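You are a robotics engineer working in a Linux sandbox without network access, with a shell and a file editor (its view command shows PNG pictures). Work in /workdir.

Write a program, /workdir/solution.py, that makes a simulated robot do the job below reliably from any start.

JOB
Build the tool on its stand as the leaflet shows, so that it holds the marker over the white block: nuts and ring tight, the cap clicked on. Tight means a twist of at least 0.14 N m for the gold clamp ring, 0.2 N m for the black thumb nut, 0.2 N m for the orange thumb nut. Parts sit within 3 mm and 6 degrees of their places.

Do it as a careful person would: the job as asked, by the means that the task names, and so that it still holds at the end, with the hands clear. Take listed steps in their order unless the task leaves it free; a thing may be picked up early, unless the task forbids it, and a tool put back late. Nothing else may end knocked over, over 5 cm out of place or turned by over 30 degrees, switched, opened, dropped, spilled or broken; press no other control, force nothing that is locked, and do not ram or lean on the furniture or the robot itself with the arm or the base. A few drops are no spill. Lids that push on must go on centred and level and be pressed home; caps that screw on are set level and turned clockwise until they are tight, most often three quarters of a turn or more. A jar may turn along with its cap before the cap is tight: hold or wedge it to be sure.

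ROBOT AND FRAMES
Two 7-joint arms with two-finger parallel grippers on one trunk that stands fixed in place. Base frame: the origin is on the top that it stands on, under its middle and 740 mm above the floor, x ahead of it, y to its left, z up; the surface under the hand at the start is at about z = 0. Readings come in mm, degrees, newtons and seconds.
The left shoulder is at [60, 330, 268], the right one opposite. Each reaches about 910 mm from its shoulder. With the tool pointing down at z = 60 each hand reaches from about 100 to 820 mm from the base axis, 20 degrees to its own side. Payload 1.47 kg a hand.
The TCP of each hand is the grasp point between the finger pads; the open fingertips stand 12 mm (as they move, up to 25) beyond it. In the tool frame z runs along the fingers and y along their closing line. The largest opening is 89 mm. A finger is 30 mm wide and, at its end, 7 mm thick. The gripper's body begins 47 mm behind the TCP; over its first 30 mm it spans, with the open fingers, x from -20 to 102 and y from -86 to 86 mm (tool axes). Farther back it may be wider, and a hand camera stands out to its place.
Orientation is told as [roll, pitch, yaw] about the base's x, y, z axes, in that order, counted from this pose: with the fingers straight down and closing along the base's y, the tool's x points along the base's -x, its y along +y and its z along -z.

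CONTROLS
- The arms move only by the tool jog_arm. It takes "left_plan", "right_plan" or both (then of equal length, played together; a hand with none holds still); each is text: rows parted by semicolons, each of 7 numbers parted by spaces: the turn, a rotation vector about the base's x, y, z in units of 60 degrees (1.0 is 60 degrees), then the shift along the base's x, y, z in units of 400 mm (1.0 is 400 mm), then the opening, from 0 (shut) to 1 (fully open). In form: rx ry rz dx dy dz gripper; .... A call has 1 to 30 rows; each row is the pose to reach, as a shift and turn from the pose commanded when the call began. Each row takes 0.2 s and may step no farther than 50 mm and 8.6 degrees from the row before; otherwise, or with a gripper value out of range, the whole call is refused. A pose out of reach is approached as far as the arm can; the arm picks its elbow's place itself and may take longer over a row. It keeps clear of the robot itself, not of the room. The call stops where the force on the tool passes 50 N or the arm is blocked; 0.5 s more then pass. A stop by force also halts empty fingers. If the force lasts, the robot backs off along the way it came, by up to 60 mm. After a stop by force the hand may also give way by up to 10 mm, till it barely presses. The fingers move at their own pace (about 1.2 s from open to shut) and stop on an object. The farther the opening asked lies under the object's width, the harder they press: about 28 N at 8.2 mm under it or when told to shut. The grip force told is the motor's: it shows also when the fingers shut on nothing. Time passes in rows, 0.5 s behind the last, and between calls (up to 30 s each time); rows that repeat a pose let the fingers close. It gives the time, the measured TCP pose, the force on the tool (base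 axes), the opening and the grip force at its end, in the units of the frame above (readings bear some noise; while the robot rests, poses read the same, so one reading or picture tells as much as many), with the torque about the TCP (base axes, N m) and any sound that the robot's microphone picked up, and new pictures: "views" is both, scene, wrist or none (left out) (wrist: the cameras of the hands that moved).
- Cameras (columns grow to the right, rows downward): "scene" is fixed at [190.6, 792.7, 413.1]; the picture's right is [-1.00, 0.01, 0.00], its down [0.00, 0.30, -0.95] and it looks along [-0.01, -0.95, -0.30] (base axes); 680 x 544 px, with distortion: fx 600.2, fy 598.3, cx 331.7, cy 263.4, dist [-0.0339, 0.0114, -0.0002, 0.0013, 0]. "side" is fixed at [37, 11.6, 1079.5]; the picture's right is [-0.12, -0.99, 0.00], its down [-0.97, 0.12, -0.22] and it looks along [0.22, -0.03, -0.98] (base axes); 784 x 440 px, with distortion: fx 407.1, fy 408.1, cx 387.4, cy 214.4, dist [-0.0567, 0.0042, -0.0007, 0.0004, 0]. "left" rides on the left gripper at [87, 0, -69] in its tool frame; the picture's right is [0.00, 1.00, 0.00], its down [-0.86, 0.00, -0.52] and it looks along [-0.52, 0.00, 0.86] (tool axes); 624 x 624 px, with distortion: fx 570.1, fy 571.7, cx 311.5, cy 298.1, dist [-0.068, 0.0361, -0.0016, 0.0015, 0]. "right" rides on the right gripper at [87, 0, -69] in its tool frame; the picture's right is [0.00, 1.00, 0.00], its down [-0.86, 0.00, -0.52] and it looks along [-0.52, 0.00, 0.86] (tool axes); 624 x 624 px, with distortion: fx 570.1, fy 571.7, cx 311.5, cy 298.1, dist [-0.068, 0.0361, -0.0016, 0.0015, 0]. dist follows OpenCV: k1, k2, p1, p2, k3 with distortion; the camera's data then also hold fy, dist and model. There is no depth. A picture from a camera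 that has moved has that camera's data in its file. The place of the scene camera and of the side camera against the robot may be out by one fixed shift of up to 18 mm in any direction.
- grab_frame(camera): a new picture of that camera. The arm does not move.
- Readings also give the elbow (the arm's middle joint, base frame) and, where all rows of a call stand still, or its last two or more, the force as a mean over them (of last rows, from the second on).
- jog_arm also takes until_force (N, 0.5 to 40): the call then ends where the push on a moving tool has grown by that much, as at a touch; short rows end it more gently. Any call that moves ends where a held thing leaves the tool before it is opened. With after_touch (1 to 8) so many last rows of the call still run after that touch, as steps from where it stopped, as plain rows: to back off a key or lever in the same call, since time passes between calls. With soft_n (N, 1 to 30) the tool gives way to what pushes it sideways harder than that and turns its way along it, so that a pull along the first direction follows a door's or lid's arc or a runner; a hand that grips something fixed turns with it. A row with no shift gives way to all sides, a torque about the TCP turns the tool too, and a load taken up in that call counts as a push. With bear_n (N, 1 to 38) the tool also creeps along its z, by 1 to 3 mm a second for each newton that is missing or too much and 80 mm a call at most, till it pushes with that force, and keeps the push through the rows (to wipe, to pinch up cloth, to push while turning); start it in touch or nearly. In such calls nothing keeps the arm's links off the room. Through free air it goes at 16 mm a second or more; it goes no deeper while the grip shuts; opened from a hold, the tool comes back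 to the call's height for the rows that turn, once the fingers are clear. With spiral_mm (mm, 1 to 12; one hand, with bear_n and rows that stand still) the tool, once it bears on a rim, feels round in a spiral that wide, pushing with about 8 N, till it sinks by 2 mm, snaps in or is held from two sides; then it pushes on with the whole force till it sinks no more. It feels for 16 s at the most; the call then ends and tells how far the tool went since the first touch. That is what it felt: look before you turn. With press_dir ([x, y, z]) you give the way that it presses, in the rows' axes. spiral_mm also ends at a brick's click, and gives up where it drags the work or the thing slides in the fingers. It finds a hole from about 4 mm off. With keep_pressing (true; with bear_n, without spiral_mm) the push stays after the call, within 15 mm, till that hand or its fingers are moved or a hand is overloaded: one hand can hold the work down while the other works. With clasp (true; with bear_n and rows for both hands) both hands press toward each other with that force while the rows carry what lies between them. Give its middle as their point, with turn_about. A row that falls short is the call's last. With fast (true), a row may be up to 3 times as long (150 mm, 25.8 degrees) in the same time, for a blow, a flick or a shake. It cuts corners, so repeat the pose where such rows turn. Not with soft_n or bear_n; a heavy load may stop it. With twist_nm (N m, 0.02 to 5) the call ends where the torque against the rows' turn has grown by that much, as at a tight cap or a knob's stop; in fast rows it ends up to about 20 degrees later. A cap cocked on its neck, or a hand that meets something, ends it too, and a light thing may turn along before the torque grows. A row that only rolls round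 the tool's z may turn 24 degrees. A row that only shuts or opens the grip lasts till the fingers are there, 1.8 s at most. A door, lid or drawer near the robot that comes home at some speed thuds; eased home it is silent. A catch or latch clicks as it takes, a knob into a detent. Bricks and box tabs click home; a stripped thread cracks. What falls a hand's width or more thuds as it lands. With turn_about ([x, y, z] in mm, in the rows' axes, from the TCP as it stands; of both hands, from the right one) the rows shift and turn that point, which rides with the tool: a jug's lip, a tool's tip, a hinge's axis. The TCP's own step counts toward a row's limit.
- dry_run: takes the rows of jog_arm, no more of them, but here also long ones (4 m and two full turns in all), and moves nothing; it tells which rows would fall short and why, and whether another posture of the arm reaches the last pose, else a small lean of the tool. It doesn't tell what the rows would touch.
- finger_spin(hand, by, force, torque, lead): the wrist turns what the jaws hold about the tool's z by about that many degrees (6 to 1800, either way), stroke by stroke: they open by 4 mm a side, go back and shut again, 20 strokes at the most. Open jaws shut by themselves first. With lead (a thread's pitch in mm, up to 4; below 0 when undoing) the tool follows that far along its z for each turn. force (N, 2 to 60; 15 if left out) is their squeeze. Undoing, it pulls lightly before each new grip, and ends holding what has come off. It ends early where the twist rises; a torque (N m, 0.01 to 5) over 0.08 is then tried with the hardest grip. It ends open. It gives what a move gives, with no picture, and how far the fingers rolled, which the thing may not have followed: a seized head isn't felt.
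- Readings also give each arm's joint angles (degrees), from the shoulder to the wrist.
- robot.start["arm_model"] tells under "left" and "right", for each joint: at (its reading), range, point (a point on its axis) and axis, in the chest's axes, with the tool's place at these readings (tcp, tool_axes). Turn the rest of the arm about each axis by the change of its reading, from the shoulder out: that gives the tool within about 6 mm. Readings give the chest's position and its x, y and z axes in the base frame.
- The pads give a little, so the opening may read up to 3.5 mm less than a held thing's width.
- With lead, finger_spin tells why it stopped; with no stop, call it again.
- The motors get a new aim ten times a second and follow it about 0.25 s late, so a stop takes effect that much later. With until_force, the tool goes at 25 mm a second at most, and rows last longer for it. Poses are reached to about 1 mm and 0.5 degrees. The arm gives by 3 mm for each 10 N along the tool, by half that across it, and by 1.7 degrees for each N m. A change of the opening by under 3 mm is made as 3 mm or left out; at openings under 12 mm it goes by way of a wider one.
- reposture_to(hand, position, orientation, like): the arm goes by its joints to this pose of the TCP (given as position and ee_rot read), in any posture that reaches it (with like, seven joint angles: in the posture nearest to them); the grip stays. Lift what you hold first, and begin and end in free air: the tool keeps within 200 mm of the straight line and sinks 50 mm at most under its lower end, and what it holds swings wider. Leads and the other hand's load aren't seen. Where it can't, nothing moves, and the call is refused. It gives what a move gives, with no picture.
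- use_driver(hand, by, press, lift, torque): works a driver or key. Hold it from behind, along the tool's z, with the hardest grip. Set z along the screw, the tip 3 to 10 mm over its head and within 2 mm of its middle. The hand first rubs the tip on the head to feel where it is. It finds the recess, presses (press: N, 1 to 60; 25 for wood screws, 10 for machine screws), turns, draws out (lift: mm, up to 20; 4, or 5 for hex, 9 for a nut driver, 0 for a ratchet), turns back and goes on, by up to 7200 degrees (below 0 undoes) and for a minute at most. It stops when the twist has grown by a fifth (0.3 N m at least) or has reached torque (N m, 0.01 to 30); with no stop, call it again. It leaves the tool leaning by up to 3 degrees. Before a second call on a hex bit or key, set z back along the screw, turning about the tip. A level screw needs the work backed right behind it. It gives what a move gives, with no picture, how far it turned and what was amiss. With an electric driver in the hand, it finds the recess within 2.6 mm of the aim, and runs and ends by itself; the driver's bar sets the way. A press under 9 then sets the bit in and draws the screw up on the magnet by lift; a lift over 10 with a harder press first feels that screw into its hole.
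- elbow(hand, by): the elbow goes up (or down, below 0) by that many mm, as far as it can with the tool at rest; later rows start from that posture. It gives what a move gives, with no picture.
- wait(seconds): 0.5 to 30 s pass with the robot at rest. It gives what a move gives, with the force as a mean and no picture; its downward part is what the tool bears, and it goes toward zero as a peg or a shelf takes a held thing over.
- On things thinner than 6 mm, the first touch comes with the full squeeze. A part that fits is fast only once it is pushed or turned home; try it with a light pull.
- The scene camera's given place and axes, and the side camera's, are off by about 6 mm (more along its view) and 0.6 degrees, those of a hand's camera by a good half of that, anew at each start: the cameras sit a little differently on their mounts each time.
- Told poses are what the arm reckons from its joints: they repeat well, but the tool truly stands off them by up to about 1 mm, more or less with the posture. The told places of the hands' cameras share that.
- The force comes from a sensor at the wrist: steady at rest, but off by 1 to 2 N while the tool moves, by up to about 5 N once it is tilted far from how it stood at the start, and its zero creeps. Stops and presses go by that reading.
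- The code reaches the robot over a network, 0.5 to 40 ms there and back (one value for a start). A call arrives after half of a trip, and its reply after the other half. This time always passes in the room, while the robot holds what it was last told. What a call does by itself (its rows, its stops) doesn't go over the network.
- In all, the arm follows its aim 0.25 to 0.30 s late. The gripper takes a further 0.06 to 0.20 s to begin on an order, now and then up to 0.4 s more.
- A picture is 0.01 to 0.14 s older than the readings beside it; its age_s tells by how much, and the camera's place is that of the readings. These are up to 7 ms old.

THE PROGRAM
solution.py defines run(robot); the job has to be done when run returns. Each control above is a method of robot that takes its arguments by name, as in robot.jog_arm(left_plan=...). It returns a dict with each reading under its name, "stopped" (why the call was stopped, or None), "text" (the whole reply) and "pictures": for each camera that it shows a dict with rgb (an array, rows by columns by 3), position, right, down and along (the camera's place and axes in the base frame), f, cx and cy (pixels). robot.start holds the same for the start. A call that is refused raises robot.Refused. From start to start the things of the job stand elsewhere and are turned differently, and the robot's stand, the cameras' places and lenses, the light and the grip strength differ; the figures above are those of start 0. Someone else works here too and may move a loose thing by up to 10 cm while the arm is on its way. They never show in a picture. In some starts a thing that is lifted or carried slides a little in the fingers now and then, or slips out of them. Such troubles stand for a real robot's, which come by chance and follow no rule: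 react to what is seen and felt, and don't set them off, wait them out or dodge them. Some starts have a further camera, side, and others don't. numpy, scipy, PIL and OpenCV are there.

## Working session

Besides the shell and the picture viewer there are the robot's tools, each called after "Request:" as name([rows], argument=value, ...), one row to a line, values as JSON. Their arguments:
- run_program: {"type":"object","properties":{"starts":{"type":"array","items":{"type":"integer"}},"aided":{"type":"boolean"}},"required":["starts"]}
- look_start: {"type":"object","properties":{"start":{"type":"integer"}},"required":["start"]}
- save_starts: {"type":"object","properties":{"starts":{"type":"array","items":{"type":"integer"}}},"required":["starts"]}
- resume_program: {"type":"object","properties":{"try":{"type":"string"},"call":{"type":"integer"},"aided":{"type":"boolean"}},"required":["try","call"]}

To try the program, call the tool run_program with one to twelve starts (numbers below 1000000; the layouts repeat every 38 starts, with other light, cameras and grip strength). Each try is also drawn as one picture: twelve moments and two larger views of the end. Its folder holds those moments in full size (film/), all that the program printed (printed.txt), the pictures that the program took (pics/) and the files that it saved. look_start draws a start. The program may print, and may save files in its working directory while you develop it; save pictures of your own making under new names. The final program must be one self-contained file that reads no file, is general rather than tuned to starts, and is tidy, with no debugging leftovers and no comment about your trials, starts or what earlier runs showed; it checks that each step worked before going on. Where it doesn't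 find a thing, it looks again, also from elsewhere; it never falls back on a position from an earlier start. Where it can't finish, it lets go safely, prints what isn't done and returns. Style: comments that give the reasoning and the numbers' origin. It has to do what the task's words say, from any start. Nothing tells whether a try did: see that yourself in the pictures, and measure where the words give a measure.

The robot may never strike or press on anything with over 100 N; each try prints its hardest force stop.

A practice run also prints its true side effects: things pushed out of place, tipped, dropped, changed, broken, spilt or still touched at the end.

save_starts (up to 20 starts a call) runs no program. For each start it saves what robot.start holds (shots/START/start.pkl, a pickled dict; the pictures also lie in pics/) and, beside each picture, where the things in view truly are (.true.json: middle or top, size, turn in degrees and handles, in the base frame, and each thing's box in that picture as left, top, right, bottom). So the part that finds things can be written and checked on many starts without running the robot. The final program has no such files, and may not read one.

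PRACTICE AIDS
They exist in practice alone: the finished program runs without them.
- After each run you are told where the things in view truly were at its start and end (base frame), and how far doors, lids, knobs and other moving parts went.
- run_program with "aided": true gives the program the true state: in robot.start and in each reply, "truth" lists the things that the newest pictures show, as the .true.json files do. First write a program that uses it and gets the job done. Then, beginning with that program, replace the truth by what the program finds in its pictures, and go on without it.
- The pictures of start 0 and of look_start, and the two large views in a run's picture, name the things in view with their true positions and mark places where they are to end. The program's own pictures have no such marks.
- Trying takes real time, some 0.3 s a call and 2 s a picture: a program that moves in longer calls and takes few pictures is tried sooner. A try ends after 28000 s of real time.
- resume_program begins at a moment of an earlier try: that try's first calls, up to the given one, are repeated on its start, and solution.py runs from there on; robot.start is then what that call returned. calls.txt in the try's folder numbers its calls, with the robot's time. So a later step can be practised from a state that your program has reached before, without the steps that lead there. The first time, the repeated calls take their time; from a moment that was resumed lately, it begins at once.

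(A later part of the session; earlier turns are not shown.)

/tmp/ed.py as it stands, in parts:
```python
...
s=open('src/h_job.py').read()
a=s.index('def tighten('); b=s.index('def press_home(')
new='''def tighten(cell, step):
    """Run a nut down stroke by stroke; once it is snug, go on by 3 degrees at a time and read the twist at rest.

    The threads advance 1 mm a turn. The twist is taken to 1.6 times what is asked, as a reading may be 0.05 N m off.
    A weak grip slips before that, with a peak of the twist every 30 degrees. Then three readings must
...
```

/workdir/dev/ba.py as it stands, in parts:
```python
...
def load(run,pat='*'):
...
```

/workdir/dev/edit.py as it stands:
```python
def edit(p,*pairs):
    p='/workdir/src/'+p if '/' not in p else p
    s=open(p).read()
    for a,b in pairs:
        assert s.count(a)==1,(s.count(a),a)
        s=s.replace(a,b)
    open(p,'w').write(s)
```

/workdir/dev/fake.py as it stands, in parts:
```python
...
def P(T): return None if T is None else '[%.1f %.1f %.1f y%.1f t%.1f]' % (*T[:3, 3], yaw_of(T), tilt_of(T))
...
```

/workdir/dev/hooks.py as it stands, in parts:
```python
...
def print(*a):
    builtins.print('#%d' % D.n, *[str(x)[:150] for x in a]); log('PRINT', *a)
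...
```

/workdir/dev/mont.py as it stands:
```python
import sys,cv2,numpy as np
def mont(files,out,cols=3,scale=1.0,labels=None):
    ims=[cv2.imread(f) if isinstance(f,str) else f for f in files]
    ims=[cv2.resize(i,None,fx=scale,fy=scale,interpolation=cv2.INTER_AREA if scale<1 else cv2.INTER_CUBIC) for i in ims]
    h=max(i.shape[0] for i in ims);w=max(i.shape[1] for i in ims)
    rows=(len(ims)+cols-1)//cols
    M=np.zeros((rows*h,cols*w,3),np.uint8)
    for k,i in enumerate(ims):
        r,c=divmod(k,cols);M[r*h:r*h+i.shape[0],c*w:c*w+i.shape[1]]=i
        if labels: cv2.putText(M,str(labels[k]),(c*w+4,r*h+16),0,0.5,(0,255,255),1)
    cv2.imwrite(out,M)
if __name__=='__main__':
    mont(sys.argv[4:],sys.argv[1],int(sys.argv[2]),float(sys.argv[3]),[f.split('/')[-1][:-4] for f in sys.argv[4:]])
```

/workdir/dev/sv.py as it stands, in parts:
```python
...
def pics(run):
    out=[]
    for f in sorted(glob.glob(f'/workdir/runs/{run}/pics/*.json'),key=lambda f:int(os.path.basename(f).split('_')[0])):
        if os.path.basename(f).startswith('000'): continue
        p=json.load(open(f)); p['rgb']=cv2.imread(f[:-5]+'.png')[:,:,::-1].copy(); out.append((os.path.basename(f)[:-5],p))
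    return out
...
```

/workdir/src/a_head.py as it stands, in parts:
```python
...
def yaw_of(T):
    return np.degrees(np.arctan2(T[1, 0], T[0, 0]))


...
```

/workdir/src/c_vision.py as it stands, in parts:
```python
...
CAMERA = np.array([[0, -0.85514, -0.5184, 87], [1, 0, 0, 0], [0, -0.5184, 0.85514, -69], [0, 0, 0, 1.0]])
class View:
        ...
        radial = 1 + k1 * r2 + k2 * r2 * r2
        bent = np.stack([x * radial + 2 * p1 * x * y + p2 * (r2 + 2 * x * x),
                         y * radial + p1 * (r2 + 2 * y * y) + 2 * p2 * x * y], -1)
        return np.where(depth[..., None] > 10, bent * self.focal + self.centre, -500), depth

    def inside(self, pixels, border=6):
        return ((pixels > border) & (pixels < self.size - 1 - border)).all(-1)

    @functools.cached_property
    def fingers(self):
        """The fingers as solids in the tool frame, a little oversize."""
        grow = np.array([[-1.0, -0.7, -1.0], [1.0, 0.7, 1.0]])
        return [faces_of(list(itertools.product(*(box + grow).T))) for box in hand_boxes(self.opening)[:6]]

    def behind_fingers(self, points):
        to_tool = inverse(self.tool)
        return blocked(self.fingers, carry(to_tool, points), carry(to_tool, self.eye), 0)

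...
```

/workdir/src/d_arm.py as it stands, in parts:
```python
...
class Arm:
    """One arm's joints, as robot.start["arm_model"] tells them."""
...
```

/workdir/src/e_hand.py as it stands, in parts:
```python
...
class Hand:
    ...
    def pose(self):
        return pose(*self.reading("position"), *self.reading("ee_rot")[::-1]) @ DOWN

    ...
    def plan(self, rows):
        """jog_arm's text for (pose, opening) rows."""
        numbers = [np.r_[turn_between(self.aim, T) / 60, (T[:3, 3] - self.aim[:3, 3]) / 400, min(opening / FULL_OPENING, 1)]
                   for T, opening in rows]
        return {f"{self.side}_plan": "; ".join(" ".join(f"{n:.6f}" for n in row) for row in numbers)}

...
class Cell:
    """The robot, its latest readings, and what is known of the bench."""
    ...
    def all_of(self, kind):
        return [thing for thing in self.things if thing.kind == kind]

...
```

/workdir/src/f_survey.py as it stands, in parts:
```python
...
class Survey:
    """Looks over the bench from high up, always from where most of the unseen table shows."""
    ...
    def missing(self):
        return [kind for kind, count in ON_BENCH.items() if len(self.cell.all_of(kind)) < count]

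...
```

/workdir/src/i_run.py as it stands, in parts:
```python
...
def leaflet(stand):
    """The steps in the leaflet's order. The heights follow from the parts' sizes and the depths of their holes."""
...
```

```bash
cd /workdir; cat src/c_vision.py
```

```text
# ---------------------------------------------------------------- pictures

# The hand camera's told place in the tool frame; its columns are right, down and along.
CAMERA = np.array([[0, -0.85514, -0.5184, 87], [1, 0, 0, 0], [0, -0.5184, 0.85514, -69], [0, 0, 0, 1.0]])


class View:
    """A hand camera's picture. hand.mount corrects the camera's told place on the hand.

    The place that comes with a picture is about 1 mm off the frame in which
    the tool is read and moved, so it is reckoned from the tool's instead.
    """

    def __init__(self, picture, hand, opening):
        self.hand, self.opening = hand, opening
        self.rgb = np.asarray(picture["rgb"])
        self.tool = pose(*hand.reading("position"))
        self.tool[:3, :3] = Rotation.from_matrix(
            np.c_[picture["right"], picture["down"], picture["along"]] @ CAMERA[:3, :3].T).as_matrix()
        self.focal = np.array([picture["f"], picture.get("fy", picture["f"])])
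        self.centre = np.array([picture["cx"], picture["cy"]])
        self.dist = np.array(picture.get("dist", np.zeros(5)))
        self.size = np.array(self.rgb.shape[1::-1])

    @property
    def camera(self):
        return self.tool @ CAMERA @ self.hand.mount

    @property
    def eye(self):
        return self.camera[:3, 3]

    def project(self, points):
        """Pixels and depths of base-frame points; what is behind or far aside lands off the picture."""
        local = carry(inverse(self.camera), points)
        depth = local[..., 2]
        x, y = (np.clip(local[..., k] / np.maximum(depth, 1), -0.9, 0.9) for k in (0, 1))
        k1, k2, p1, p2 = self.dist[:4]
        r2 = x * x + y * y
        radial = 1 + k1 * r2 + k2 * r2 * r2
        bent = np.stack([x * radial + 2 * p1 * x * y + p2 * (r2 + 2 * x * x),
                         y * radial + p1 * (r2 + 2 * y * y) + 2 * p2 * x * y], -1)
        return np.where(depth[..., None] > 10, bent * self.focal + self.centre, -500), depth

    def inside(self, pixels, border=6):
        return ((pixels > border) & (pixels < self.size - 1 - border)).all(-1)

    def fingers(self):
        """The fingers as solids in the tool frame, a little oversize."""
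        grow = np.array([[-1.0, -0.7, -1.0], [1.0, 0.7, 1.0]])
        return [faces_of(list(itertools.product(*(box + grow).T))) for box in hand_boxes(self.opening)[:6]]

    def behind_fingers(self, points):
        to_tool = inverse(self.tool)
        return blocked(self.fingers, carry(to_tool, points), carry(to_tool, self.eye), 0)

    def open_mask(self):
        """1 where the picture shows the room, 0 on the fingers and just beside them."""
        mask = np.ones(self.rgb.shape[:2], np.uint8)
        for box in hand_boxes(self.opening)[:6]:
            corners = carry(self.tool, list(itertools.product(*box.T)))
            cv2.fillConvexPoly(mask, cv2.convexHull(self.project(corners)[0].astype(np.int32)), 0)
        return cv2.erode(mask, np.ones((25, 25), np.uint8))

    def smooth(self):
        return cv2.GaussianBlur(self.rgb.astype(np.float32), (0, 0), 0.8)

    def slopes(self):
        """Colour steps per pixel across and down, in units of the picture's own grain."""
        slopes = [cv2.Sobel(self.smooth, cv2.CV_32F, dx, 1 - dx) / 8 for dx in (1, 0)]
        grain = max(float(np.median(norm(slopes[0][::3, ::3]))), 0.7)
        return [s / grain for s in slopes]

    def field(self):
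        """The sharp edges; dividing by a blurred copy takes the soft shadows out."""
        return edge_field(100 * (self.smooth + 20) / (cv2.GaussianBlur(self.smooth, (0, 0), 3) + 20), 0.3)

    def gold_field(self, gap):
        """The outline of yellow things, with gaps of so many pixels filled: a spring is ragged and full of glints."""
        red, green, blue = (self.smooth + 8).transpose(2, 0, 1)
        disc = cv2.getStructuringElement(cv2.MORPH_ELLIPSE, (int(gap) | 1,) * 2)
        gold = cv2.morphologyEx(np.minimum(red, 1.2 * green) / blue, cv2.MORPH_CLOSE, disc)
        return edge_field(np.dstack([100 * gold] * 2), 0.3)

    def table_colour(self):
        """The table is the large bluish area."""
        pixels = self.smooth[::6, ::6].reshape(-1, 3)
        blueness = (pixels[:, 2] - pixels[:, 0]) / (pixels.sum(1) + 60)
        return np.median(pixels[blueness >= np.percentile(blueness, 70)], 0)

    def colours(self, points):
        """The colours at those of the points that are in the picture."""
        pixels = self.project(points)[0]
        column, row = pixels[self.inside(pixels, 1)].round().astype(int).T
        return self.smooth[row, column]

    def edge_offsets(self, pixels, normals, reach):
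        """For each pixel, how far along its normal the likeliest edge lies, and how clear it is (0 to 1)."""
        steps = np.arange(-reach - 0.5, reach + 0.75, 0.5)
        along = np.c_[-normals[:, 1], normals[:, 0]]
        rise = sideways = 0
        for aside in (-1.5, 0, 1.5):
            grid = (pixels[:, None] + steps[:, None] * normals[:, None] + aside * along[:, None]).astype(np.float32)
            dx, dy = (cv2.remap(s, grid, None, cv2.INTER_CUBIC) / 3 for s in self.slopes)
            rise = rise + dx * normals[:, None, :1] + dy * normals[:, None, 1:]
            sideways = sideways + dx * along[:, None, :1] + dy * along[:, None, 1:]
        rise, sideways = norm(rise), norm(sideways)
        inner = rise[:, 1:-1]
        peaks = (inner >= rise[:, :-2]) & (inner > rise[:, 2:]) & (sideways[:, 1:-1] < 0.5 * inner + 0.7)
        merit = peaks * np.sqrt(inner) * np.exp(-0.75 * (steps[1:-1] / reach) ** 2)
        row, best = np.arange(len(pixels)), merit.argmax(1)
        before, peak, after = (rise[row, best + k] for k in range(3))
        found = merit[row, best] > 0
        offset = steps[best + 1] + 0.25 * (before - after) / np.minimum(before - 2 * peak + after, -1e-6)
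        return np.where(found, offset, 0), found * np.clip((peak - 1.3) / 3, 0, 1)


class Sight:
    """The edges of a shape that a view can show, when the shape stands about at the pose T.

    others are (shape, pose) pairs that may stand in the way.
    """

    def __init__(self, view, shape, T, others=()):
        self.view = view
        points = shape.outline(carry(inverse(T), view.eye))
        world = carry(T, points)
        pixels, depth = view.project(world)
        free = ~blocked(shape.solids, points, carry(inverse(T), view.eye))
        keep = free & view.inside(pixels)
        if shape is not OPEN_FINGERS:
            keep[keep] = ~view.behind_fingers(world[keep])
        for other, there in others:
            back = inverse(there)
            keep[keep] = ~blocked(other.solids, carry(back, world[keep]), carry(back, view.eye), -0.7)
        # An edge counts by its length in the picture, up to 2.5 pixels for each point.
        step = norm(view.project(world + 0.1 * shape.edges[:, 3:6] @ T[:3, :3].T)[0] - pixels) * 10
        keep &= step > 0.25 * view.focal[0] / np.maximum(depth, 1)
        self.points, self.tangents = points[keep], shape.edges[keep, 3:6]
        self.weight = (shape.edges[:, 7] * np.minimum(step * shape.gap / 2.5, 1))[keep]
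        self.share = shape.edges[keep, 7].sum() / max(shape.edges[free, 7].sum(), 1e-9)

    def measure(self, T, reach):
        world = carry(T, self.points)
        pixels, depth = self.view.project(world)
        tangent = self.view.project(world + 0.1 * self.tangents @ T[:3, :3].T)[0] - pixels
        normals = np.c_[-tangent[:, 1], tangent[:, 0]] / np.maximum(norm(tangent), 1e-9)[:, None]
        return (world, pixels, depth, normals) + self.view.edge_offsets(pixels, normals, reach)

    def equations(self, T, centre, reach):
        """Normal equations for the twist about the centre that lays the edges on the picture's."""
        if len(self.points) < 6:
            return np.zeros((6, 6)), np.zeros(6)
        world, pixels, depth, normals, offset, clear = self.measure(T, reach)
        view = self.view
        scaled = normals * view.focal
        push = np.c_[scaled, -(normals * (pixels - view.centre)).sum(1)] / depth[:, None] @ view.camera[:3, :3].T
        jacobian = np.c_[push, np.cross(world - centre, push)]
        weight = self.weight * clear / (1 + (offset / (0.4 * reach)) ** 2) ** 2
        return jacobian.T @ (jacobian * weight[:, None]), jacobian.T @ (weight * offset)

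    def backing(self, T, reach=2):
        """The weight of those edges that the picture bears out."""
        if len(self.points) < 6:
            return 0.0
        offset, clear = self.measure(T, reach)[4:]
        return float(self.weight @ (np.minimum(2 * clear, 1) * (np.abs(offset) < 0.6 * reach)))

    def support(self, T):
        return self.backing(T) / (self.weight.sum() + 1e-9)


ON_TABLE = (20, 20, 0.01, 0.005, 0.005, 20)      # how far a standing thing's pose is free: mm, then degrees


def fit(view, shape, T, free=ON_TABLE, reaches=(6, 4, 3, 2, 2), others=(), axes=None, riders=()):
    """Lay the shape on the edges in the view. Returns its pose and the edges' support (0 to 1).

    free is the spread expected about T, in the base's axes or in the given ones. The search
    along each edge's normal narrows by the reaches (pixels). riders are (shape, pose) pairs
    that move with the shape.
    """
    centre = carry(T, shape.middle)
    frame = np.kron(np.eye(2), np.eye(3) if axes is None else axes[:3, :3])
    prior = frame @ np.diag(np.r_[free[:3], np.radians(free[3:])] ** -2.0) @ frame.T
    group, moved, sights = [(shape, T), *riders], np.zeros(6), []
    for turn, reach in enumerate(reaches):
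        if turn % 2 == 0:
            sights = [Sight(view, *member, [*others, *group[:k], *group[k + 1:]]) for k, member in enumerate(group)]
        for _ in range(2):
            A, b = prior.copy(), -prior @ moved
            for sight, (_, at) in zip(sights, group):
                more_A, more_b = sight.equations(at, centre + moved[:3], reach)
                A, b = A + more_A, b + more_b
            step = np.linalg.solve(A, b)
            group = [(member, twisted(at, step, centre + moved[:3])) for member, at in group]
            moved += step
    supports = [sight.support(at) for sight, (_, at) in zip(sights, group)]
    return group[0][1], float(np.average(supports, weights=[sight.weight.sum() + 1e-9 for sight in sights]))


def edge_field(image, blur):
    """Edge directions as complex numbers of twice their angle: length 1 on a clear edge, 0 on none."""
    image = cv2.GaussianBlur(np.sqrt(image + 8), (0, 0), 0.7)
    dx, dy = cv2.Sobel(image, cv2.CV_32F, 1, 0), cv2.Sobel(image, cv2.CV_32F, 0, 1)
    real, imaginary = (dx * dx - dy * dy).sum(2), 2 * (dx * dy).sum(2)
    power = np.hypot(real, imaginary)
    # Only the crest of an edge counts, so that a strong edge is no wider than a faint one.
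    scale = 1 / (cv2.dilate(power, np.ones((3, 3), np.uint8)) + max(12 * np.median(power[power > 0]), 1.5))
    return cv2.GaussianBlur(real * scale, (0, 0), blur) + 1j * cv2.GaussianBlur(imaginary * scale, (0, 0), blur)


# For the search, each kind's top face: its height, the grid's pitch, and the turns to try.
TOP_FACES = {"stand": (12, 3.0, np.arange(-111, -68, 1.5)), "rack": (20, 2.5, np.arange(-150, -29, 2.5)),
             "easel": (3, 3.0, np.arange(-12, 13, 1.5)),
             "mount": (24.3, 1.5, [0]), "block": (35, 2.0, np.arange(0, 180, 6)),
             "post": (75, 1.0, np.arange(0, 90, 9)), "body": (13.8, 2.0, np.arange(0, 180, 4)),
             "black nut": (14.5, 1.0, [0]), "orange nut": (14.5, 1.0, [0]), "ring": (15, 1.0, [0]),
             "carriage": (29.7, 1.5, np.arange(0, 360, 7.5)), "plate": (11.9, 1.5, np.arange(0, 90, 6))}
# The turns that look alike to that search; the whole model then tells them apart.
LOOK_ALIKE = {"mount": range(0, 180, 20), "block": (0, 180), "body": (0, 180), "plate": (0, 90, 180, 270)}


def top_face(kind):
    """The level edges of the top face, about their own middle; and that middle."""
    edges = SHAPES[kind].edges
    slack = 6 if kind == "block" else 1
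    edges = edges[(np.abs(edges[:, 2] - TOP_FACES[kind][0]) < slack) & (np.abs(edges[:, 5]) < 0.5)]
    if kind == "mount":
        edges = edges[norm(edges[:, :2]) > 20]
    middle = (edges[:, :2].min(0) + edges[:, :2].max(0)) / 2
    return edges[:, :2] - middle, np.arctan2(edges[:, 4], edges[:, 3]), middle


def candidates(view, kind, around, radius, count):
    """The likeliest poses of a standing thing: its top face is slid over a plan of the picture."""
    height, pitch, yaws = TOP_FACES[kind]
    points, angles, middle = top_face(kind)
    size = fft.next_fast_len(int(2 * (radius + norm(points).max() + norm(middle)) / pitch))
    axis = (np.arange(size) - size // 2) * pitch
    x, y = np.meshgrid(around[0] + axis, around[1] + axis)
    pixels, depth = view.project(np.stack([x, y, np.full_like(x, height)], -1))
    pixels = pixels.astype(np.float32)
    valid = cv2.remap(view.open_mask, pixels, None, cv2.INTER_NEAREST) * (depth < 750)
    if valid.sum() < 50:
        return []
    coarse = pitch * view.focal[0] / np.median(depth[valid > 0])
    source = cv2.GaussianBlur(view.smooth, (0, 0), 0.35 * coarse) if coarse > 1.3 else view.smooth
    plan = cv2.remap(source, pixels, None, cv2.INTER_LINEAR, borderMode=cv2.BORDER_REPLICATE)
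    field = edge_field(plan * valid[..., None].astype(np.float32), 0.9)
    spectrum = fft.fft2((field * cv2.erode(valid, np.ones((9, 9), np.uint8))).astype(np.complex64))
    best, best_yaw = np.full((size, size), -1, np.float32), np.zeros((size, size))
    for yaw in yaws:
        column, row = (points @ pose(yaw=yaw)[:2, :2].T / pitch).round().astype(int).T
        stamp = np.zeros((size, size), np.complex64)
        np.add.at(stamp, (row, column), -np.exp(2j * (angles + np.radians(yaw))) / len(points))
        score = fft.ifft2(spectrum * fft.fft2(stamp).conj()).real
        best_yaw[score > best] = yaw
        best = np.maximum(best, score)
    apart = 2 * int(9 / pitch) + 1
    peak = (best == cv2.dilate(best, np.ones((apart, apart), np.uint8))) & (best > 0.13)
    rows, columns = np.nonzero(peak & (np.hypot(x - around[0], y - around[1]) < radius + norm(middle)))
    order = np.argsort(-best[rows, columns])[:count]
    return [[pose(x[r, c], y[r, c], 0, best_yaw[r, c] + turn) @ pose(*-middle) for turn in LOOK_ALIKE.get(kind, (0,))]
            for r, c in zip(rows[order], columns[order])]


def patch(x0, x1, y0, y1, z):
    return np.array([(x, y, z) for x in np.linspace(x0, x1, 5) for y in np.linspace(y0, y1, 5)])


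# Spots on each kind that show its own colour from above.
SWATCHES = {"stand": patch(-30, 60, -25, 45, 12), "rack": patch(-105, 60, 15, 25, 20), "mount": hoop(19, 24.3),
            "easel": patch(3, 5, -200, 200, 10),
            "block": patch(-25, 10, -15, 15, 38), "post": hoop(5.3, 75), "body": patch(-75, -40, -12, 12, 13.8),
            "black nut": hoop(8, 15), "orange nut": hoop(8, 15), "ring": hoop(9.6, 15),
            "carriage": patch(-33, -18, -7, 7, 29.7), "plate": patch(-3, 18, -8, 8, 11.9),
            "rod": hoop(1, 60), "spring": hoop(3, 17), "marker": hoop(2, 110), "cap": hoop(3, 30)}


def coloured_like(view, kind, colours):
    """Which of the colours fit a kind of thing. Shares of red, green and blue bear any light."""
    red, green, blue = colours = np.moveaxis(colours + 3, -1, 0)
    light = colours.sum(0) / view.table_colour.sum()
    warm = np.log(red / blue) - np.log(view.table_colour[0] / view.table_colour[2])
    if kind in ("orange nut", "marker", "cap"):
        return (red > 1.55 * green) & (red > (2 if kind == "orange nut" else 1.5) * blue)
    if kind == "ring":
        return (green > 1.5 * blue) & (0.95 * green < red) & (red < 1.55 * green)
    if kind == "spring":
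        return (warm > 0.25) & (red < 1.55 * green)
    if kind == "plate":
        return (green > 1.35 * red) & (green > blue)
    if kind == "rack":
        return (red > 1.1 * green) & (1.1 * green > 1.2 * blue)
    if kind == "rod":       # a mirror
        return warm < 0.6
    grey = (colours.max(0) < 1.45 * colours.min(0)) & (warm > 0.08)
    return grey & (light < 0.75 if kind in ("black nut", "mount") else light > 0.45)


def right_colour(view, kind, T):
    colours = view.colours(carry(T, SWATCHES[kind]))
    return len(colours) > 4 and coloured_like(view, kind, np.median(colours, 0))


def striped_end(view, T):
    """How much redder the block is near its +x end than near the other."""
    def redness(sign):
        colours = view.colours(carry(T, [(sign * x, y, 39) for x in np.arange(16, 29) for y in (-8, 0, 8)]))
        return np.mean(colours[:, 0] / (colours[:, 1] + 5)) if len(colours) else 1.0
    return redness(1) - redness(-1)


def ends_on_table(view, T):
    """Whether paper gives way to table at each lower corner of the easel that is in view, and one is."""
    def blueness(x, y, z):
        points = carry(T, [(x, y, z)])
        colours = view.colours(points[~view.behind_fingers(points)]) + 3
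        return np.log(colours[0, 2] / colours[0, 0] * view.table_colour[0] / view.table_colour[2]) if len(colours) else None
    corners = [(blueness(5, 200 * side, 12), blueness(12, 232 * side, 0)) for side in (-1, 1)]
    return (any(None not in corner for corner in corners)
            and all((paper is None or paper < -0.1) and (table is None or table > -0.12) for paper, table in corners))


def search(view, kind, around, radius, count=4, others=()):
    """The standing things of one kind in a view, best first, as (support, pose)."""
    shape, found = SHAPES[kind], []
    for turns in candidates(view, kind, around, radius, count):
        if not any(right_colour(view, kind, T) for T in turns):
            continue
        if kind == "block":
            turns = [max(turns, key=lambda T: striped_end(view, T))]
        if kind == "easel":     # only its lower edge was matched, and that slides along itself
            slides = [turns[0] @ pose(y=y) for y in range(-240, 241, 8)]
            turns = sorted((T for T in slides if ends_on_table(view, T)),
                           key=lambda T: -Sight(view, shape, T).backing(T, 5))[:2]
            if not turns:
                continue
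        # The search is good to about 3 mm, which is more pixels in a near picture.
        reach = int(np.clip(3 * view.focal[0] / norm(turns[0][:3, 3] - view.eye), 4, 10))
        tries = [fit(view, shape, T, reaches=(reach, 3), others=others) for T in turns]
        T, support = fit(view, shape, max(tries, key=lambda t: t[1])[0], reaches=(3, 2, 2), others=others)
        if kind == "block" and striped_end(view, T) < 0.08:
            continue
        if right_colour(view, kind, T):
            found.append((support * min(1.0, 0.4 + Sight(view, shape, T).share), T))
    return sorted(found, key=lambda f: -f[0])
```

Request:
save_starts(starts=[71])

```text
shots/71: start.pkl, pics/000_scene.true.json, pics/000_right.true.json, pics/000_left.true.json, pics/000_side.true.json
```

```bash
cd /workdir; cat dev/lib.py | head -40; cat dev/sv.py | head -30
```

```text
"""loads the src parts as one module namespace"""
import glob,sys,types,pickle,os,json
m=types.ModuleType('sol')
for f in sorted(glob.glob('/workdir/src/[a-y]_*.py')): exec(compile(open(f).read(),f,'exec'),m.__dict__)
globals().update({k:v for k,v in m.__dict__.items() if not k.startswith('__')})
class FakeHand:
    def __init__(s,e=np.zeros(6)):
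        s.at=None; s.mount=np.eye(4); s.mount[:3,3]=e[:3]; s.mount[:3,:3]=Rotation.from_rotvec(e[3:],degrees=True).as_matrix()
    def reading(s,name): return s.at
def told_view(p,h,opening=88.8,at=None):
    class H:
        side=getattr(h,'side','')
        def reading(s,n): return np.array(p['position'])-np.c_[p['right'],p['down'],p['along']]@CAMERA[:3,:3].T@CAMERA[:3,3] if at is None else at
    v=View(p,H(),opening); v.hand=h; return v
def look_of(run,n):
    side,mount,opening,*at=pickle.load(open(f'/workdir/runs/{run}/fits.pkl','rb'))[2][n]
    h=FakeHand(); h.mount=mount; h.side=side; return told_view(picture(run,n,side),h,opening,*at)
def overlay(view,items,zoom=None,size=620,gamma=.7,rot=True):
    im=(255*(view.rgb[:,:,::-1]/255.)**gamma).astype(np.uint8); P=[]
    for it in items:
        sh,T=it[:2]; sh=SHAPES[sh] if isinstance(sh,str) else sh
        s=Sight(view,sh,T); P.append(view.project(carry(T,s.points))[0])
    A=np.concatenate(P) if P else np.zeros((0,2))
    if zoom and len(A): lo=A.min(0)-zoom; hi=A.max(0)+zoom
    else: lo=np.zeros(2); hi=view.size
    z=size/max(hi-lo); im=cv2.warpAffine(im,np.array([[z,0,-z*lo[0]],[0,z,-z*lo[1]]]),(size,size),flags=cv2.INTER_CUBIC)
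    for k,p in enumerate(P):
        for u in (p-lo)*z: cv2.circle(im,(int(u[0]*16),int(u[1]*16)),12,[(0,0,255),(0,255,0),(255,0,255),(0,255,255)][k%4],-1,cv2.LINE_AA,4)
    return cv2.rotate(im,cv2.ROTATE_180) if rot else im
NAMES={'block mount':'mount','white sample block':'block','profile post':'post','tool body':'body','marker carriage':'carriage','green spring plate':'plate','black thumb nut':'black nut','orange thumb nut':'orange nut','gold clamp ring':'ring','guide rod':'rod','coil spring':'spring','tracing marker':'marker','red pen cap':'cap'}
def truth(i):
    T={}
    for c in ['side','scene','left','right']:
        for t in json.load(open(f'/workdir/shots/{i%38}/pics/000_{c}.true.json'))['things']:
            T[(t['name'],tuple(t['centre']))]=(NAMES[t['name']],np.array(t['centre']),t['yaw'])
    return list(T.values())
def picture(run,n,side):
    looks=pickle.load(open(f'/workdir/runs/{run}/fits.pkl','rb'))[1]
    f=sorted(glob.glob(f'/workdir/runs/{run}/pics/*.json'),key=lambda f:int(os.path.basename(f).split('_')[0]))[looks.index(n)-len(looks)][:-5]
    p=json.load(open(f+'.json')); p['rgb']=cv2.imread(f+'.png')[:,:,::-1].copy(); return p
"""sv.py run kind: search one kind in all survey pictures"""
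from lib import *
from mont import mont
np.set_printoptions(precision=1,suppress=True,linewidth=200)
def pics(run):
    out=[]
    for f in sorted(glob.glob(f'/workdir/runs/{run}/pics/*.json'),key=lambda f:int(os.path.basename(f).split('_')[0])):
        if os.path.basename(f).startswith('000'): continue
        p=json.load(open(f)); p['rgb']=cv2.imread(f[:-5]+'.png')[:,:,::-1].copy(); out.append((os.path.basename(f)[:-5],p))
    return out
if __name__=='__main__':
    ims=[];lab=[]
    for name,p in pics(sys.argv[1])[:int(os.environ.get('N',24))]:
        v=told_view(p,FakeHand()); ahead = v.eye[:2] + 250 * v.camera[:2, 2] / norm(v.camera[:2, 2])
        r=search(v,sys.argv[2],ahead,330); c=candidates(v,sys.argv[2],ahead,330,4)
        print(name,[(round(float(s),2),T[:2,3].round().tolist(),round(yaw_of(T))) for s,T in r],'cand',[(t[0][:2,3].round().tolist(),bool(right_colour(v,sys.argv[2],t[0]))) for t in c])
        ims.append(overlay(v,[(sys.argv[2],T) for s,T in r[:1]],None,260)); lab.append(name)
    mont(ims,'/workdir/view/a.png',6,1,lab)
```

```bash
cd /workdir; cat > dev/t50.py <<'EOF'
"""replay a survey on a run's pictures; time and memory"""
from sv import *
from fake import Fake
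import time,resource
run=sys.argv[1]; i=int(run.split('start')[1]); P=pics(run)
class R(Fake):
    k=0
    def grab_frame(s,camera):
        if s.k>=len(P): raise SystemExit('out of pictures')
        name,p=P[s.k]; s.k+=1
        at=np.array(p['position'])-np.c_[p['right'],p['down'],p['along']]@CAMERA[:3,:3].T@CAMERA[:3,3]
        print(name,camera,'at',at.round(),'asked',np.round(s.r[camera+'_position']),'t',round(time.process_time(),1),'MB',resource.getrusage(0).ru_maxrss//1024,'stand',cell.stand is not None,flush=True)
        s.r=dict(s.r); s.r[camera+'_position']=list(at)
        return {'pictures':{camera:p}}
r=R(i)
if os.path.exists(f'/workdir/shots/{i}'):
    r.start=pickle.load(open(f'/workdir/shots/{i}/start.pkl','rb')); r.r=dict(r.start); r.arm={h:Arm(r.start['arm_model'][h],pose(*r.start['chest position'])) for h in('left','right')}
cell=Cell(r); S=Survey(cell)
try: S.run()
finally:
    print('end t',round(time.process_time(),1),'MB',resource.getrusage(0).ru_maxrss//1024,S.missing())
    for t in cell.things: print(t.kind,t.pose[:3,3],round(yaw_of(t.pose)),end='; ')
EOF
cd dev; timeout 500 python t50.py 047_start71
```

```text
008_left left at [440. 240. 400.] asked [440. 240. 400.] t 1.4 MB 129 stand False
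010_left left at [440. 541. 400.] asked [440. 540. 400.] t 3.9 MB 199 stand True
013_left left at [439.  39. 400.] asked [440.  40. 400.] t 5.8 MB 218 stand True
016_left left at [438. 541. 399.] asked [440. 540. 400.] t 8.3 MB 232 stand True
019_left left at [260. 440. 400.] asked [260. 440. 400.] t 10.5 MB 245 stand True
023_right right at [ 439. -539.  400.] asked [ 440. -540.  400.] t 12.7 MB 259 stand True
026_right right at [ 349. -339.  401.] asked [ 350. -340.  400.] t 15.4 MB 272 stand True
029_right right at [ 259. -239.  401.] asked [ 260. -240.  400.] t 18.3 MB 286 stand True
032_right right at [ 259. -539.  401.] asked [ 260. -540.  400.] t 20.4 MB 299 stand True
035_right right at [ 259. -339.  401.] asked [ 260. -340.  400.] t 22.1 MB 316 stand True
038_right right at [ 259. -539.  401.] asked [ 260. -540.  400.] t 24.4 MB 332 stand True
043_left left at [290.  14. 256.] asked [291.  13. 257.] t 26.7 MB 345 stand True
046_left left at [210. -66. 257.] asked [212. -65. 257.] t 26.8 MB 345 stand True
055_right right at [222. -25. 258.] asked [223. -26. 257.] t 29.3 MB 345 stand True
058_right right at [ 290. -143.  258.] asked [ 291. -144.  257.] t 29.4 MB 345 stand True
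060_right right at [369. -64. 257.] asked [370. -65. 257.] t 29.5 MB 345 stand True
end t 66.4 MB 413 []
trunk [0. 0. 0.] 0; stand [290.76 -64.9   -0.  ] -90; corner [ 603.76 -534.9     0.  ] 0; corner [603.76 402.1    0.  ] 0; easel [519.65  31.35  -0.  ] -4; rack [ 439.15 -316.5     0.  ] -85; orange nut [471.39  66.84  -0.  ] 1; plate [ 261.48 -455.22    0.  ] -110; black nut [182.98  12.34   0.  ] 7; ring [ 401.85 -521.3    -0.  ] 1; block [ 198.46 -363.99   -0.  ] 173; carriage [ 429.28 -110.9     0.  ] 61; body [142.09 193.62  -0.  ] 8; black nut [320.1  407.42  -0.  ] -4; post [405.85  63.52   0.  ] 0; post [420.79 314.68   0.  ] 63; mount [ 304.76 -265.08   -0.  ] 46; walls [290.76 -64.9    0.  ] 0; rod [ 430.42 -221.9     4.  ] -85; rod [ 434.09 -261.73    4.  ] -85; spring [ 437.31 -296.58   20.  ] -85; spring [ 440.53 -331.44   20.  ] -85; cap [ 443.74 -366.29   20.  ] -85; marker [ 447.42 -406.12   23.  ] -85; 
```

```bash
cd /workdir; cat >> dev/t50.py <<'EOF'
steps=leaflet(cell.stand); t=time.process_time()
print(); print(plan(cell,steps[0],[(t,t.pose) for t in cell.all_of('mount')])[0],time.process_time()-t,resource.getrusage(0).ru_maxrss//1024)
EOF
cd dev; timeout 500 python t50.py 047_start71 | tail -1; cd ..; python - <<'EOF'
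import glob,re
for d in sorted(glob.glob('runs/04[4-7]_*')):
    L=[l.split() for l in open(d+'/calls.txt') if re.match(r'\d+ ',l)]
    t=[float(l[1]) for l in L]
    gaps=[(round(b-a),int(L[k+1][0]),sum(l[3]=='grab_frame' for l in L[:k+1])) for k,(a,b) in enumerate(zip(t,t[1:])) if b-a>24 and L[k+1][3]!='jog_arm' or b-a>29]
    print(d[5:],gaps)
EOF
```

```text
1.8936885753867219 1.2690761290000125 422
044_start42 [(30, 38, 13)]
045_start33 [(31, 42, 15)]
046_start48 [(32, 32, 10)]
046_start49 [(33, 46, 15)]
046_start50 [(31, 50, 14)]
046_start51 [(33, 28, 10)]
046_start52 [(31, 50, 14)]
046_start54 [(31, 43, 16)]
046_start55 [(32, 38, 13)]
046_start56 [(31, 39, 13)]
046_start57 [(31, 43, 16)]
046_start80 [(33, 41, 13)]
046_start82 [(31, 44, 13)]
046_start91 [(32, 38, 11)]
047_start58 [(32, 40, 13)]
047_start59 []
047_start60 [(32, 39, 13)]
047_start61 [(33, 40, 14)]
047_start62 [(27, 42, 14)]
047_start63 []
047_start64 [(31, 44, 15)]
047_start65 []
047_start66 []
047_start68 [(34, 42, 12)]
047_start69 [(33, 43, 13)]
047_start71 []
```

```bash
cd /workdir; cat > /tmp/e.py <<'EOF'
import sys; sys.path.insert(0,'dev')
from edit import edit
edit('src/c_vision.py', ('''class View:
''','''def kept_a_while(method):
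    """A property that takes megabytes, so only the views last worked on keep it."""
    return property(functools.lru_cache(4)(method))


class View:
'''),
('''    @functools.cached_property
    def smooth(''','''    @kept_a_while
    def smooth('''),
('''    @functools.cached_property
    def slopes(''','''    @kept_a_while
    def slopes('''),
('''    @functools.cached_property
    def field(''','''    @kept_a_while
    def field('''))
EOF
python /tmp/e.py; cd dev; timeout 500 python t50.py 047_start71 | cut -c1-150 | tail -6; cd ..; ls runs/047_start59/film; python - <<'EOF'
import cv2,numpy as np
ims=[]
for s in (58,59,60,61,62,63,64,65,66,68,69):
    import glob
    f=sorted(glob.glob(f'runs/047_start{s}/pics/*.png'),key=lambda f:int(f.split('/')[-1].split('_')[0]))[-1]
    im=cv2.resize(cv2.imread(f),(390,390)); im=(255*(im/255.)**.7).astype(np.uint8); im=cv2.rotate(im,cv2.ROTATE_180); cv2.putText(im,str(s),(5,25),0,.9,(0,255,255),2); ims.append(im)
ims.append(ims[0]*0)
cv2.imwrite('view/a.png',np.vstack([np.hstack(ims[k:k+4]) for k in (0,4,8)]))
EOF
```

```text
055_right right at [222. -25. 258.] asked [223. -26. 257.] t 28.4 MB 264 stand True
058_right right at [ 290. -143.  258.] asked [ 291. -144.  257.] t 28.5 MB 264 stand True
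060_right right at [369. -64. 257.] asked [370. -65. 257.] t 28.6 MB 264 stand True
end t 64.4 MB 264 []
trunk [0. 0. 0.] 0; stand [290.76 -64.9   -0.  ] -90; corner [ 603.76 -534.9     0.  ] 0; corner [603.76 402.1    0.  ] 0; easel [519.65  31.35  -0.  
1.8936885753867219 1.1949377889999937 264
00_0s.png
01_57s.png
02_98s.png
03_161s.png
04_251s.png
05_394s.png
06_550s.png
07_757s.png
08_932s.png
09_1147s.png
10_1340s.png
11_1602s.png
```

```bash
cd /workdir; python - <<'EOF'
import cv2,numpy as np,glob
ims=[]
for s in (58,59,60,61,62,63,64,65,66,68,69):
    im=cv2.imread(f'runs/047_start{s}/film.png')[600:1000]
    f=sorted(glob.glob(f'runs/047_start{s}/film/*.png'))[-1]; a=cv2.imread(f); 
    if s==58: print(a.shape)
    im=cv2.resize(a[60:400,100:440],(390,390),interpolation=cv2.INTER_CUBIC); im=(255*(im/255.)**.75).astype(np.uint8); cv2.putText(im,str(s),(5,25),0,.9,(0,255,255),2); ims.append(im)
ims.append(ims[0]*0)
cv2.imwrite('view/b.png',np.vstack([np.hstack(ims[k:k+4]) for k in (0,4,8)]))
EOF
```

```text
(400, 640, 3)
```

View /workdir/view/a.png

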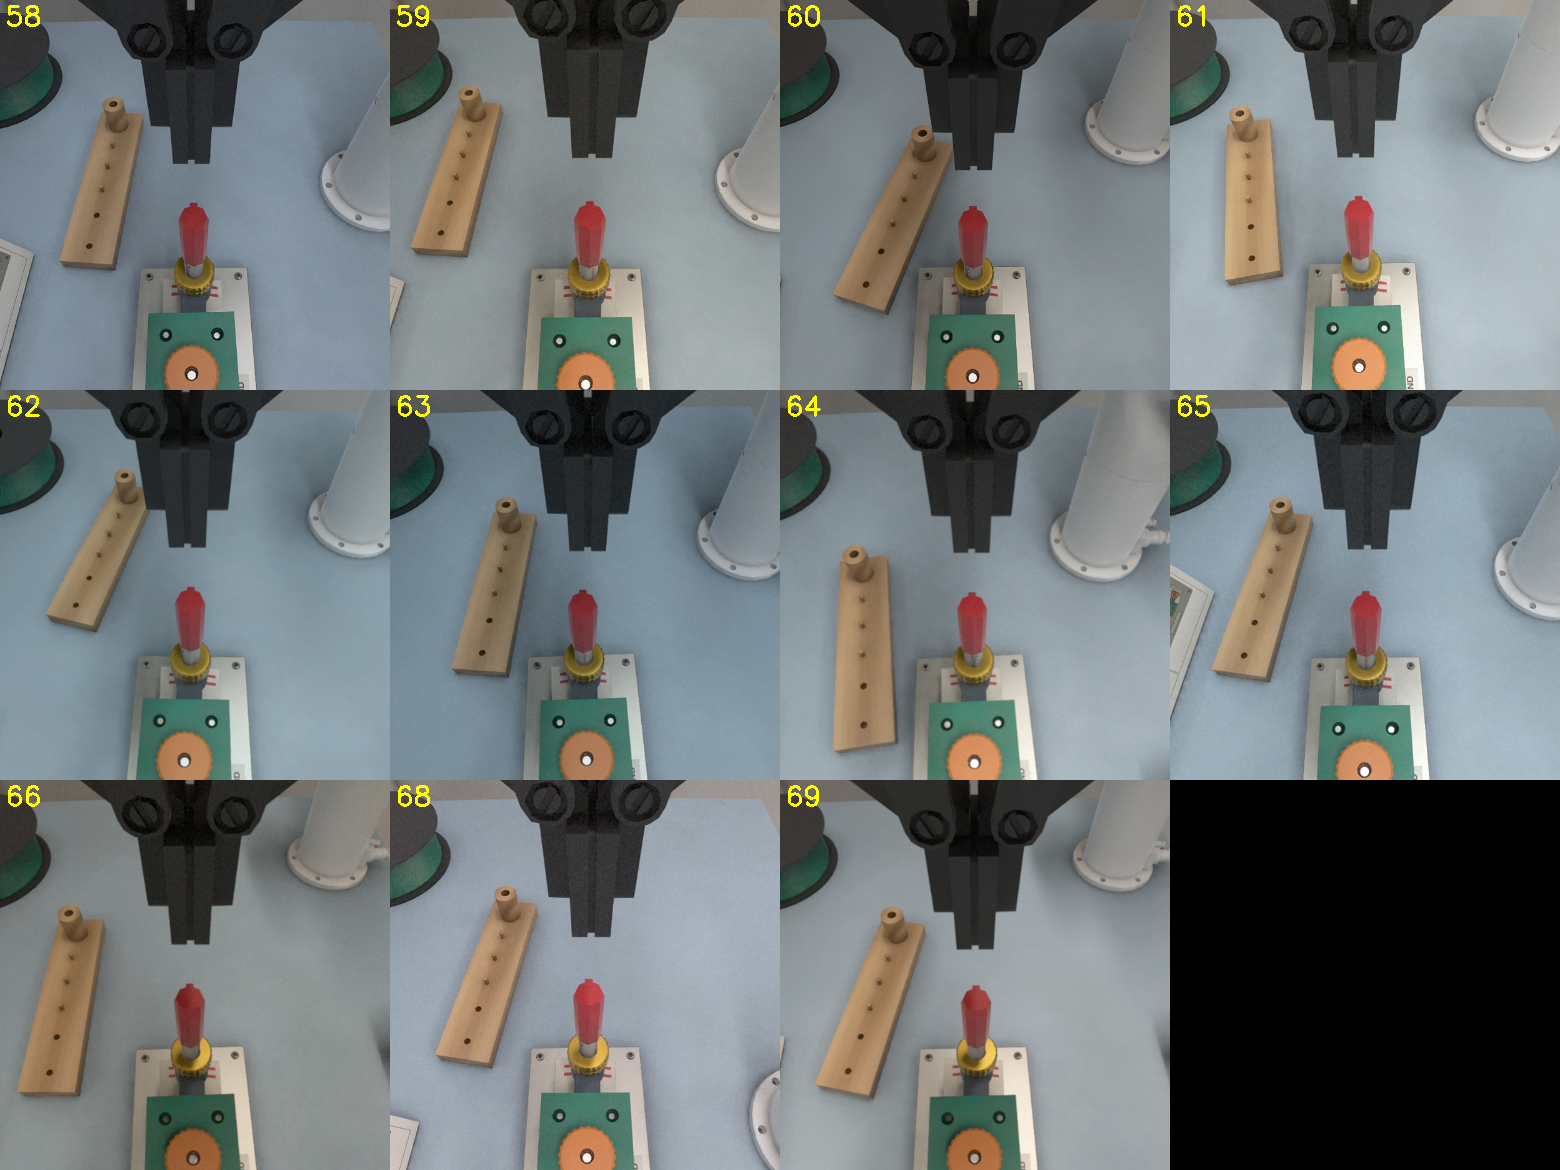

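```bash
cd /workdir; cat dev/l.sh; for s in 48 49 50 51 52; do echo == $s; W=150 dev/l.sh 046_start$s 0 2000 | awk '/> true_up/{p=1} /^STEP/{p=0} p' | grep -E "measure_work body|true_up|jog . [2-9] .* w 2[34]\.. 2" | cut -c1-150 | head -14; done
```

```text
#!/bin/bash
# l.sh run from to [grep -v pattern]: compact log between two call numbers
awk "/#$2 /{f=1} /#$3 /{f=0} f" /workdir/runs/$1/log.txt | grep -v "genexpr${4:+\|$4}" | sed 's/head pan,tilt: \[[^]]*\]//; s/, /,/g; s/stopped in row/STOP/; s/(left hand): //; s/(right hand): //; s/the force on the tool changed by as.*/force/; s/; the commanded pose.*//' | ( [ -z "$M" ] && sed 's/ M \[[^]]*\]//' || cat ) | ( [ -z "$Q" ] && sed 's/ q [-0-9,]*//' || cat ) | cut -c1-${W:-200}
== 48
== 49
== 50
== 51
== 52
```

```bash
cd /workdir; for s in 48 49 50 51 52 54 55 56 57; do echo == $s; awk '/> true_up/{p=1} /^STEP/{p=0} p' runs/046_start$s/log.txt | grep -E "measure_work body|true_up|w 2[2345]\.[0-9] 2[0-9]" | awk '/measure_work/{n++; if(n%3!=1) next} {print}' | cut -c1-120 | head -9; done
```

```text
== 48
 > true_up body
    fit measure_work body sup 0.79 d [ 0.16  0.17 -0.  ] [-0.02  0.   -0.23]
  #234 t486/870 jog r 2  [290.0, -290.9, 181.0] [0.0, 0.0, -90.1] F [-0.8, 0.8, 0.5] M [-0.06, -0.05, -0.01] w 24.0 27.8
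  #235 t486/872 jog r 2  [290.3, -290.9, 181.0] [0.0, 0.0, -90.0] F [-3.1, 0.4, 1.1] M [-0.06, -0.08, 0.04] w 24.0 28.1 
    fit measure_work body sup 0.74 d [ 0.01  0.05 -0.  ] [-0.01  0.02  0.12]
== 49
 > true_up body
    fit measure_work body sup 0.80 d [-0.01  0.03 -0.  ] [-0.01  0.02 -0.3 ]
  #261 t531/941 jog l 2  [289.2, -41.8, 180.9] [-0.2, 0.0, -90.5] F [-0.2, 1.1, 0.9] M [-0.09, -0.06, -0.03] w 24.0 27.5
  #262 t532/942 jog l 2  [289.7, -41.8, 180.9] [-0.3, 0.0, -90.4] F [-4.0, 1.5, 1.6] M [-0.11, 0.02, 0.09] w 24.0 28.0 q
    fit measure_work body sup 0.81 d [0.07 0.09 0.  ] [-0.02  0.02  0.06]
  #269 t541/952 jog l 2  [289.6, -41.5, 181.6] [-0.2, 0.0, -90.3] F [-0.3, 1.1, 0.4] M [-0.06, -0.03, -0.01] w 24.0 27.5
  #270 t542/954 jog l 2  [289.8, -41.5, 181.6] [-0.3, 0.0, -90.3] F [-2.7, 1.3, 0.9] M [-0.08, -0.01, 0.06] w 24.0 28.2 
    fit measure_work body sup 0.82 d [ 0.02  0.09 -0.  ] [-0.01  0.01  0.05]
  #277 t550/963 jog l 2  [289.5, -42.3, 181.2] [-0.1, -0.1, -90.3] F [-0.3, 0.6, 0.7] M [-0.01, -0.02, 0.0] w 24.0 28.2 
== 50
 > true_up body
    fit measure_work body sup 0.77 d [0.09 0.19 0.  ] [-0.02  0.02 -0.03]
== 51
 > true_up body
    fit measure_work body sup 0.76 d [-0.1   0.11 -0.  ] [-0.02  0.01 -0.08]
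== 52
 > true_up body
    fit measure_work body sup 0.75 d [ 0.32  0.06 -0.  ] [ 0.01  0.   -0.33]
  #284 t510/902 jog r 2  [289.3, 6.3, 180.7] [0.0, -0.1, 89.5] F [-0.3, 0.3, 0.4] M [0.01, -0.15, -0.03] w 24.0 27.7 q 5
  #285 t511/904 jog r 2  [289.6, 6.3, 180.7] [0.1, -0.1, 89.5] F [-3.3, 0.4, 0.4] M [0.03, -0.11, 0.0] w 24.0 28.2 q 54,
    fit measure_work body sup 0.74 d [ 0.13  0.09 -0.  ] [ 0.01  0.01 -0.  ]
== 54
 > true_up body
    fit measure_work body sup 0.80 d [0.02 0.01 0.  ] [-0.02  0.02 -0.51]
  #302 t602/1032 jog r 2  [289.5, -91.9, 181.0] [0.0, -0.1, -90.2] F [-0.2, -0.3, 1.1] M [0.11, 0.0, 0.01] w 24.0 27.7 q
  #303 t603/1034 jog r 3  [290.7, -91.9, 180.8] [-0.1, -0.1, -90.0] F [-4.8, 1.2, 1.4] M [0.11, -0.03, 0.27] w 24.0 27.9
    fit measure_work body sup 0.81 d [ 0.19  0.16 -0.  ] [-0.01 -0.02  0.15]
  #310 t615/1045 jog r 2  [290.8, -91.7, 180.8] [0.1, 0.1, 89.9] F [-0.5, -0.2, 1.2] M [0.07, 0.04, 0.01] w 24.0 27.9 q 
  #311 t616/1047 jog r 2  [291.3, -91.7, 180.7] [0.2, 0.1, 90.0] F [-4.3, 1.2, 1.6] M [0.11, 0.05, 0.03] w 24.0 27.7 q 4
    fit measure_work body sup 0.79 d [ 0.22  0.18 -0.  ] [-0.02 -0.02  0.15]
== 55
 > true_up body
    fit measure_work body sup 0.78 d [ 0.08  0.12 -0.  ] [ 0.   -0.01 -0.72]
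  #206 t420/738 jog l 2  [289.3, 8.5, 181.3] [-0.2, -0.1, 89.2] F [-0.5, -0.1, 0.4] M [0.08, 0.04, 0.04] w 23.9 26.8 q 5
  #207 t422/739 jog l 3  [290.1, 8.6, 181.2] [0.0, -0.1, 89.4] F [-3.7, 1.3, 1.6] M [0.04, 0.1, 0.18] w 23.9 27.2 q 54,-
    fit measure_work body sup 0.80 d [ 0.22  0.11 -0.  ] [ 0.01 -0.    0.13]
  #214 t430/751 jog l 2  [290.0, 8.3, 180.8] [-0.2, 0.0, 89.4] F [-0.5, -0.3, 0.5] M [0.11, 0.01, 0.02] w 23.9 27.0 q 53
  #215 t431/754 jog l 3  [290.5, 8.3, 180.8] [-0.1, 0.0, 89.6] F [-3.8, -1.1, 1.0] M [0.1, 0.04, 0.16] w 23.9 26.7 q 53,
    fit measure_work body sup 0.83 d [ 0.27  0.04 -0.  ] [ 0.   -0.    0.19]
  #222 t440/762 jog l 2  [290.5, 8.5, 181.4] [-0.2, 0.1, 89.6] F [-0.1, 0.1, 0.2] M [0.08, 0.04, 0.03] w 23.9 26.8 q 52,
== 56
 > true_up body
    fit measure_work body sup 0.77 d [-0.04 -0.08 -0.  ] [-0.01  0.01 -0.53]
  #257 t547/931 jog l 2  [289.4, 8.5, 180.9] [0.1, -0.2, -90.5] F [-0.3, 0.1, -0.2] M [0.04, -0.03, -0.01] w 24.0 27.6 q
  #258 t548/933 jog l 3  [289.9, 8.5, 180.9] [0.0, -0.2, -90.4] F [-4.0, 0.5, 1.0] M [0.01, 0.05, 0.12] w 24.0 28.0 q 55
    fit measure_work body sup 0.79 d [ 0.01 -0.04 -0.  ] [-0.01  0.02 -0.02]
  #265 t556/943 jog l 2  [290.0, 8.8, 181.0] [0.0, -0.1, -90.4] F [-0.4, -0.2, 0.4] M [0.07, 0.02, 0.0] w 24.0 27.6 q 53
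  #266 t558/944 jog l 3  [290.4, 8.8, 181.0] [-0.2, -0.1, -90.3] F [-4.3, 0.4, 1.1] M [0.02, 0.01, 0.1] w 24.0 27.6 q 53
    fit measure_work body sup 0.79 d [ 0.08 -0.1  -0.  ] [-0.01  0.01  0.12]
  #273 t566/954 jog l 2  [290.2, 8.8, 181.1] [0.0, -0.1, -90.3] F [0.6, 0.1, 0.3] M [0.04, 0.01, -0.01] w 24.0 28.7 q 55
== 57
 > true_up body
    fit measure_work body sup 0.81 d [ 0.42  0.11 -0.  ] [ 0.02 -0.01 -0.34]
  #258 t517/934 jog l 2  [289.7, -92.9, 181.4] [0.1, 0.0, 89.5] F [0.2, 0.2, 0.9] M [0.08, 0.03, 0.01] w 23.9 27.9 q 49,
  #259 t518/935 jog l 2  [289.9, -92.9, 181.4] [0.1, 0.0, 89.6] F [-1.8, 0.9, 0.7] M [0.06, 0.05, 0.07] w 23.9 28.0 q 49
    fit measure_work body sup 0.81 d [ 0.04  0.06 -0.  ] [ 0.    0.   -0.02]
  #266 t526/943 jog l 2  [290.0, -92.4, 181.4] [0.1, 0.0, 89.6] F [0.0, 0.0, 0.8] M [0.1, 0.02, 0.02] w 23.9 27.9 q 49,5
  #267 t527/945 jog l 2  [290.1, -92.4, 181.4] [0.2, -0.1, 89.6] F [-1.8, 0.8, 0.8] M [0.05, 0.05, 0.04] w 23.9 27.8 q 4
    fit measure_work body sup 0.84 d [ 0.05  0.04 -0.  ] [0.   0.01 0.  ]
```

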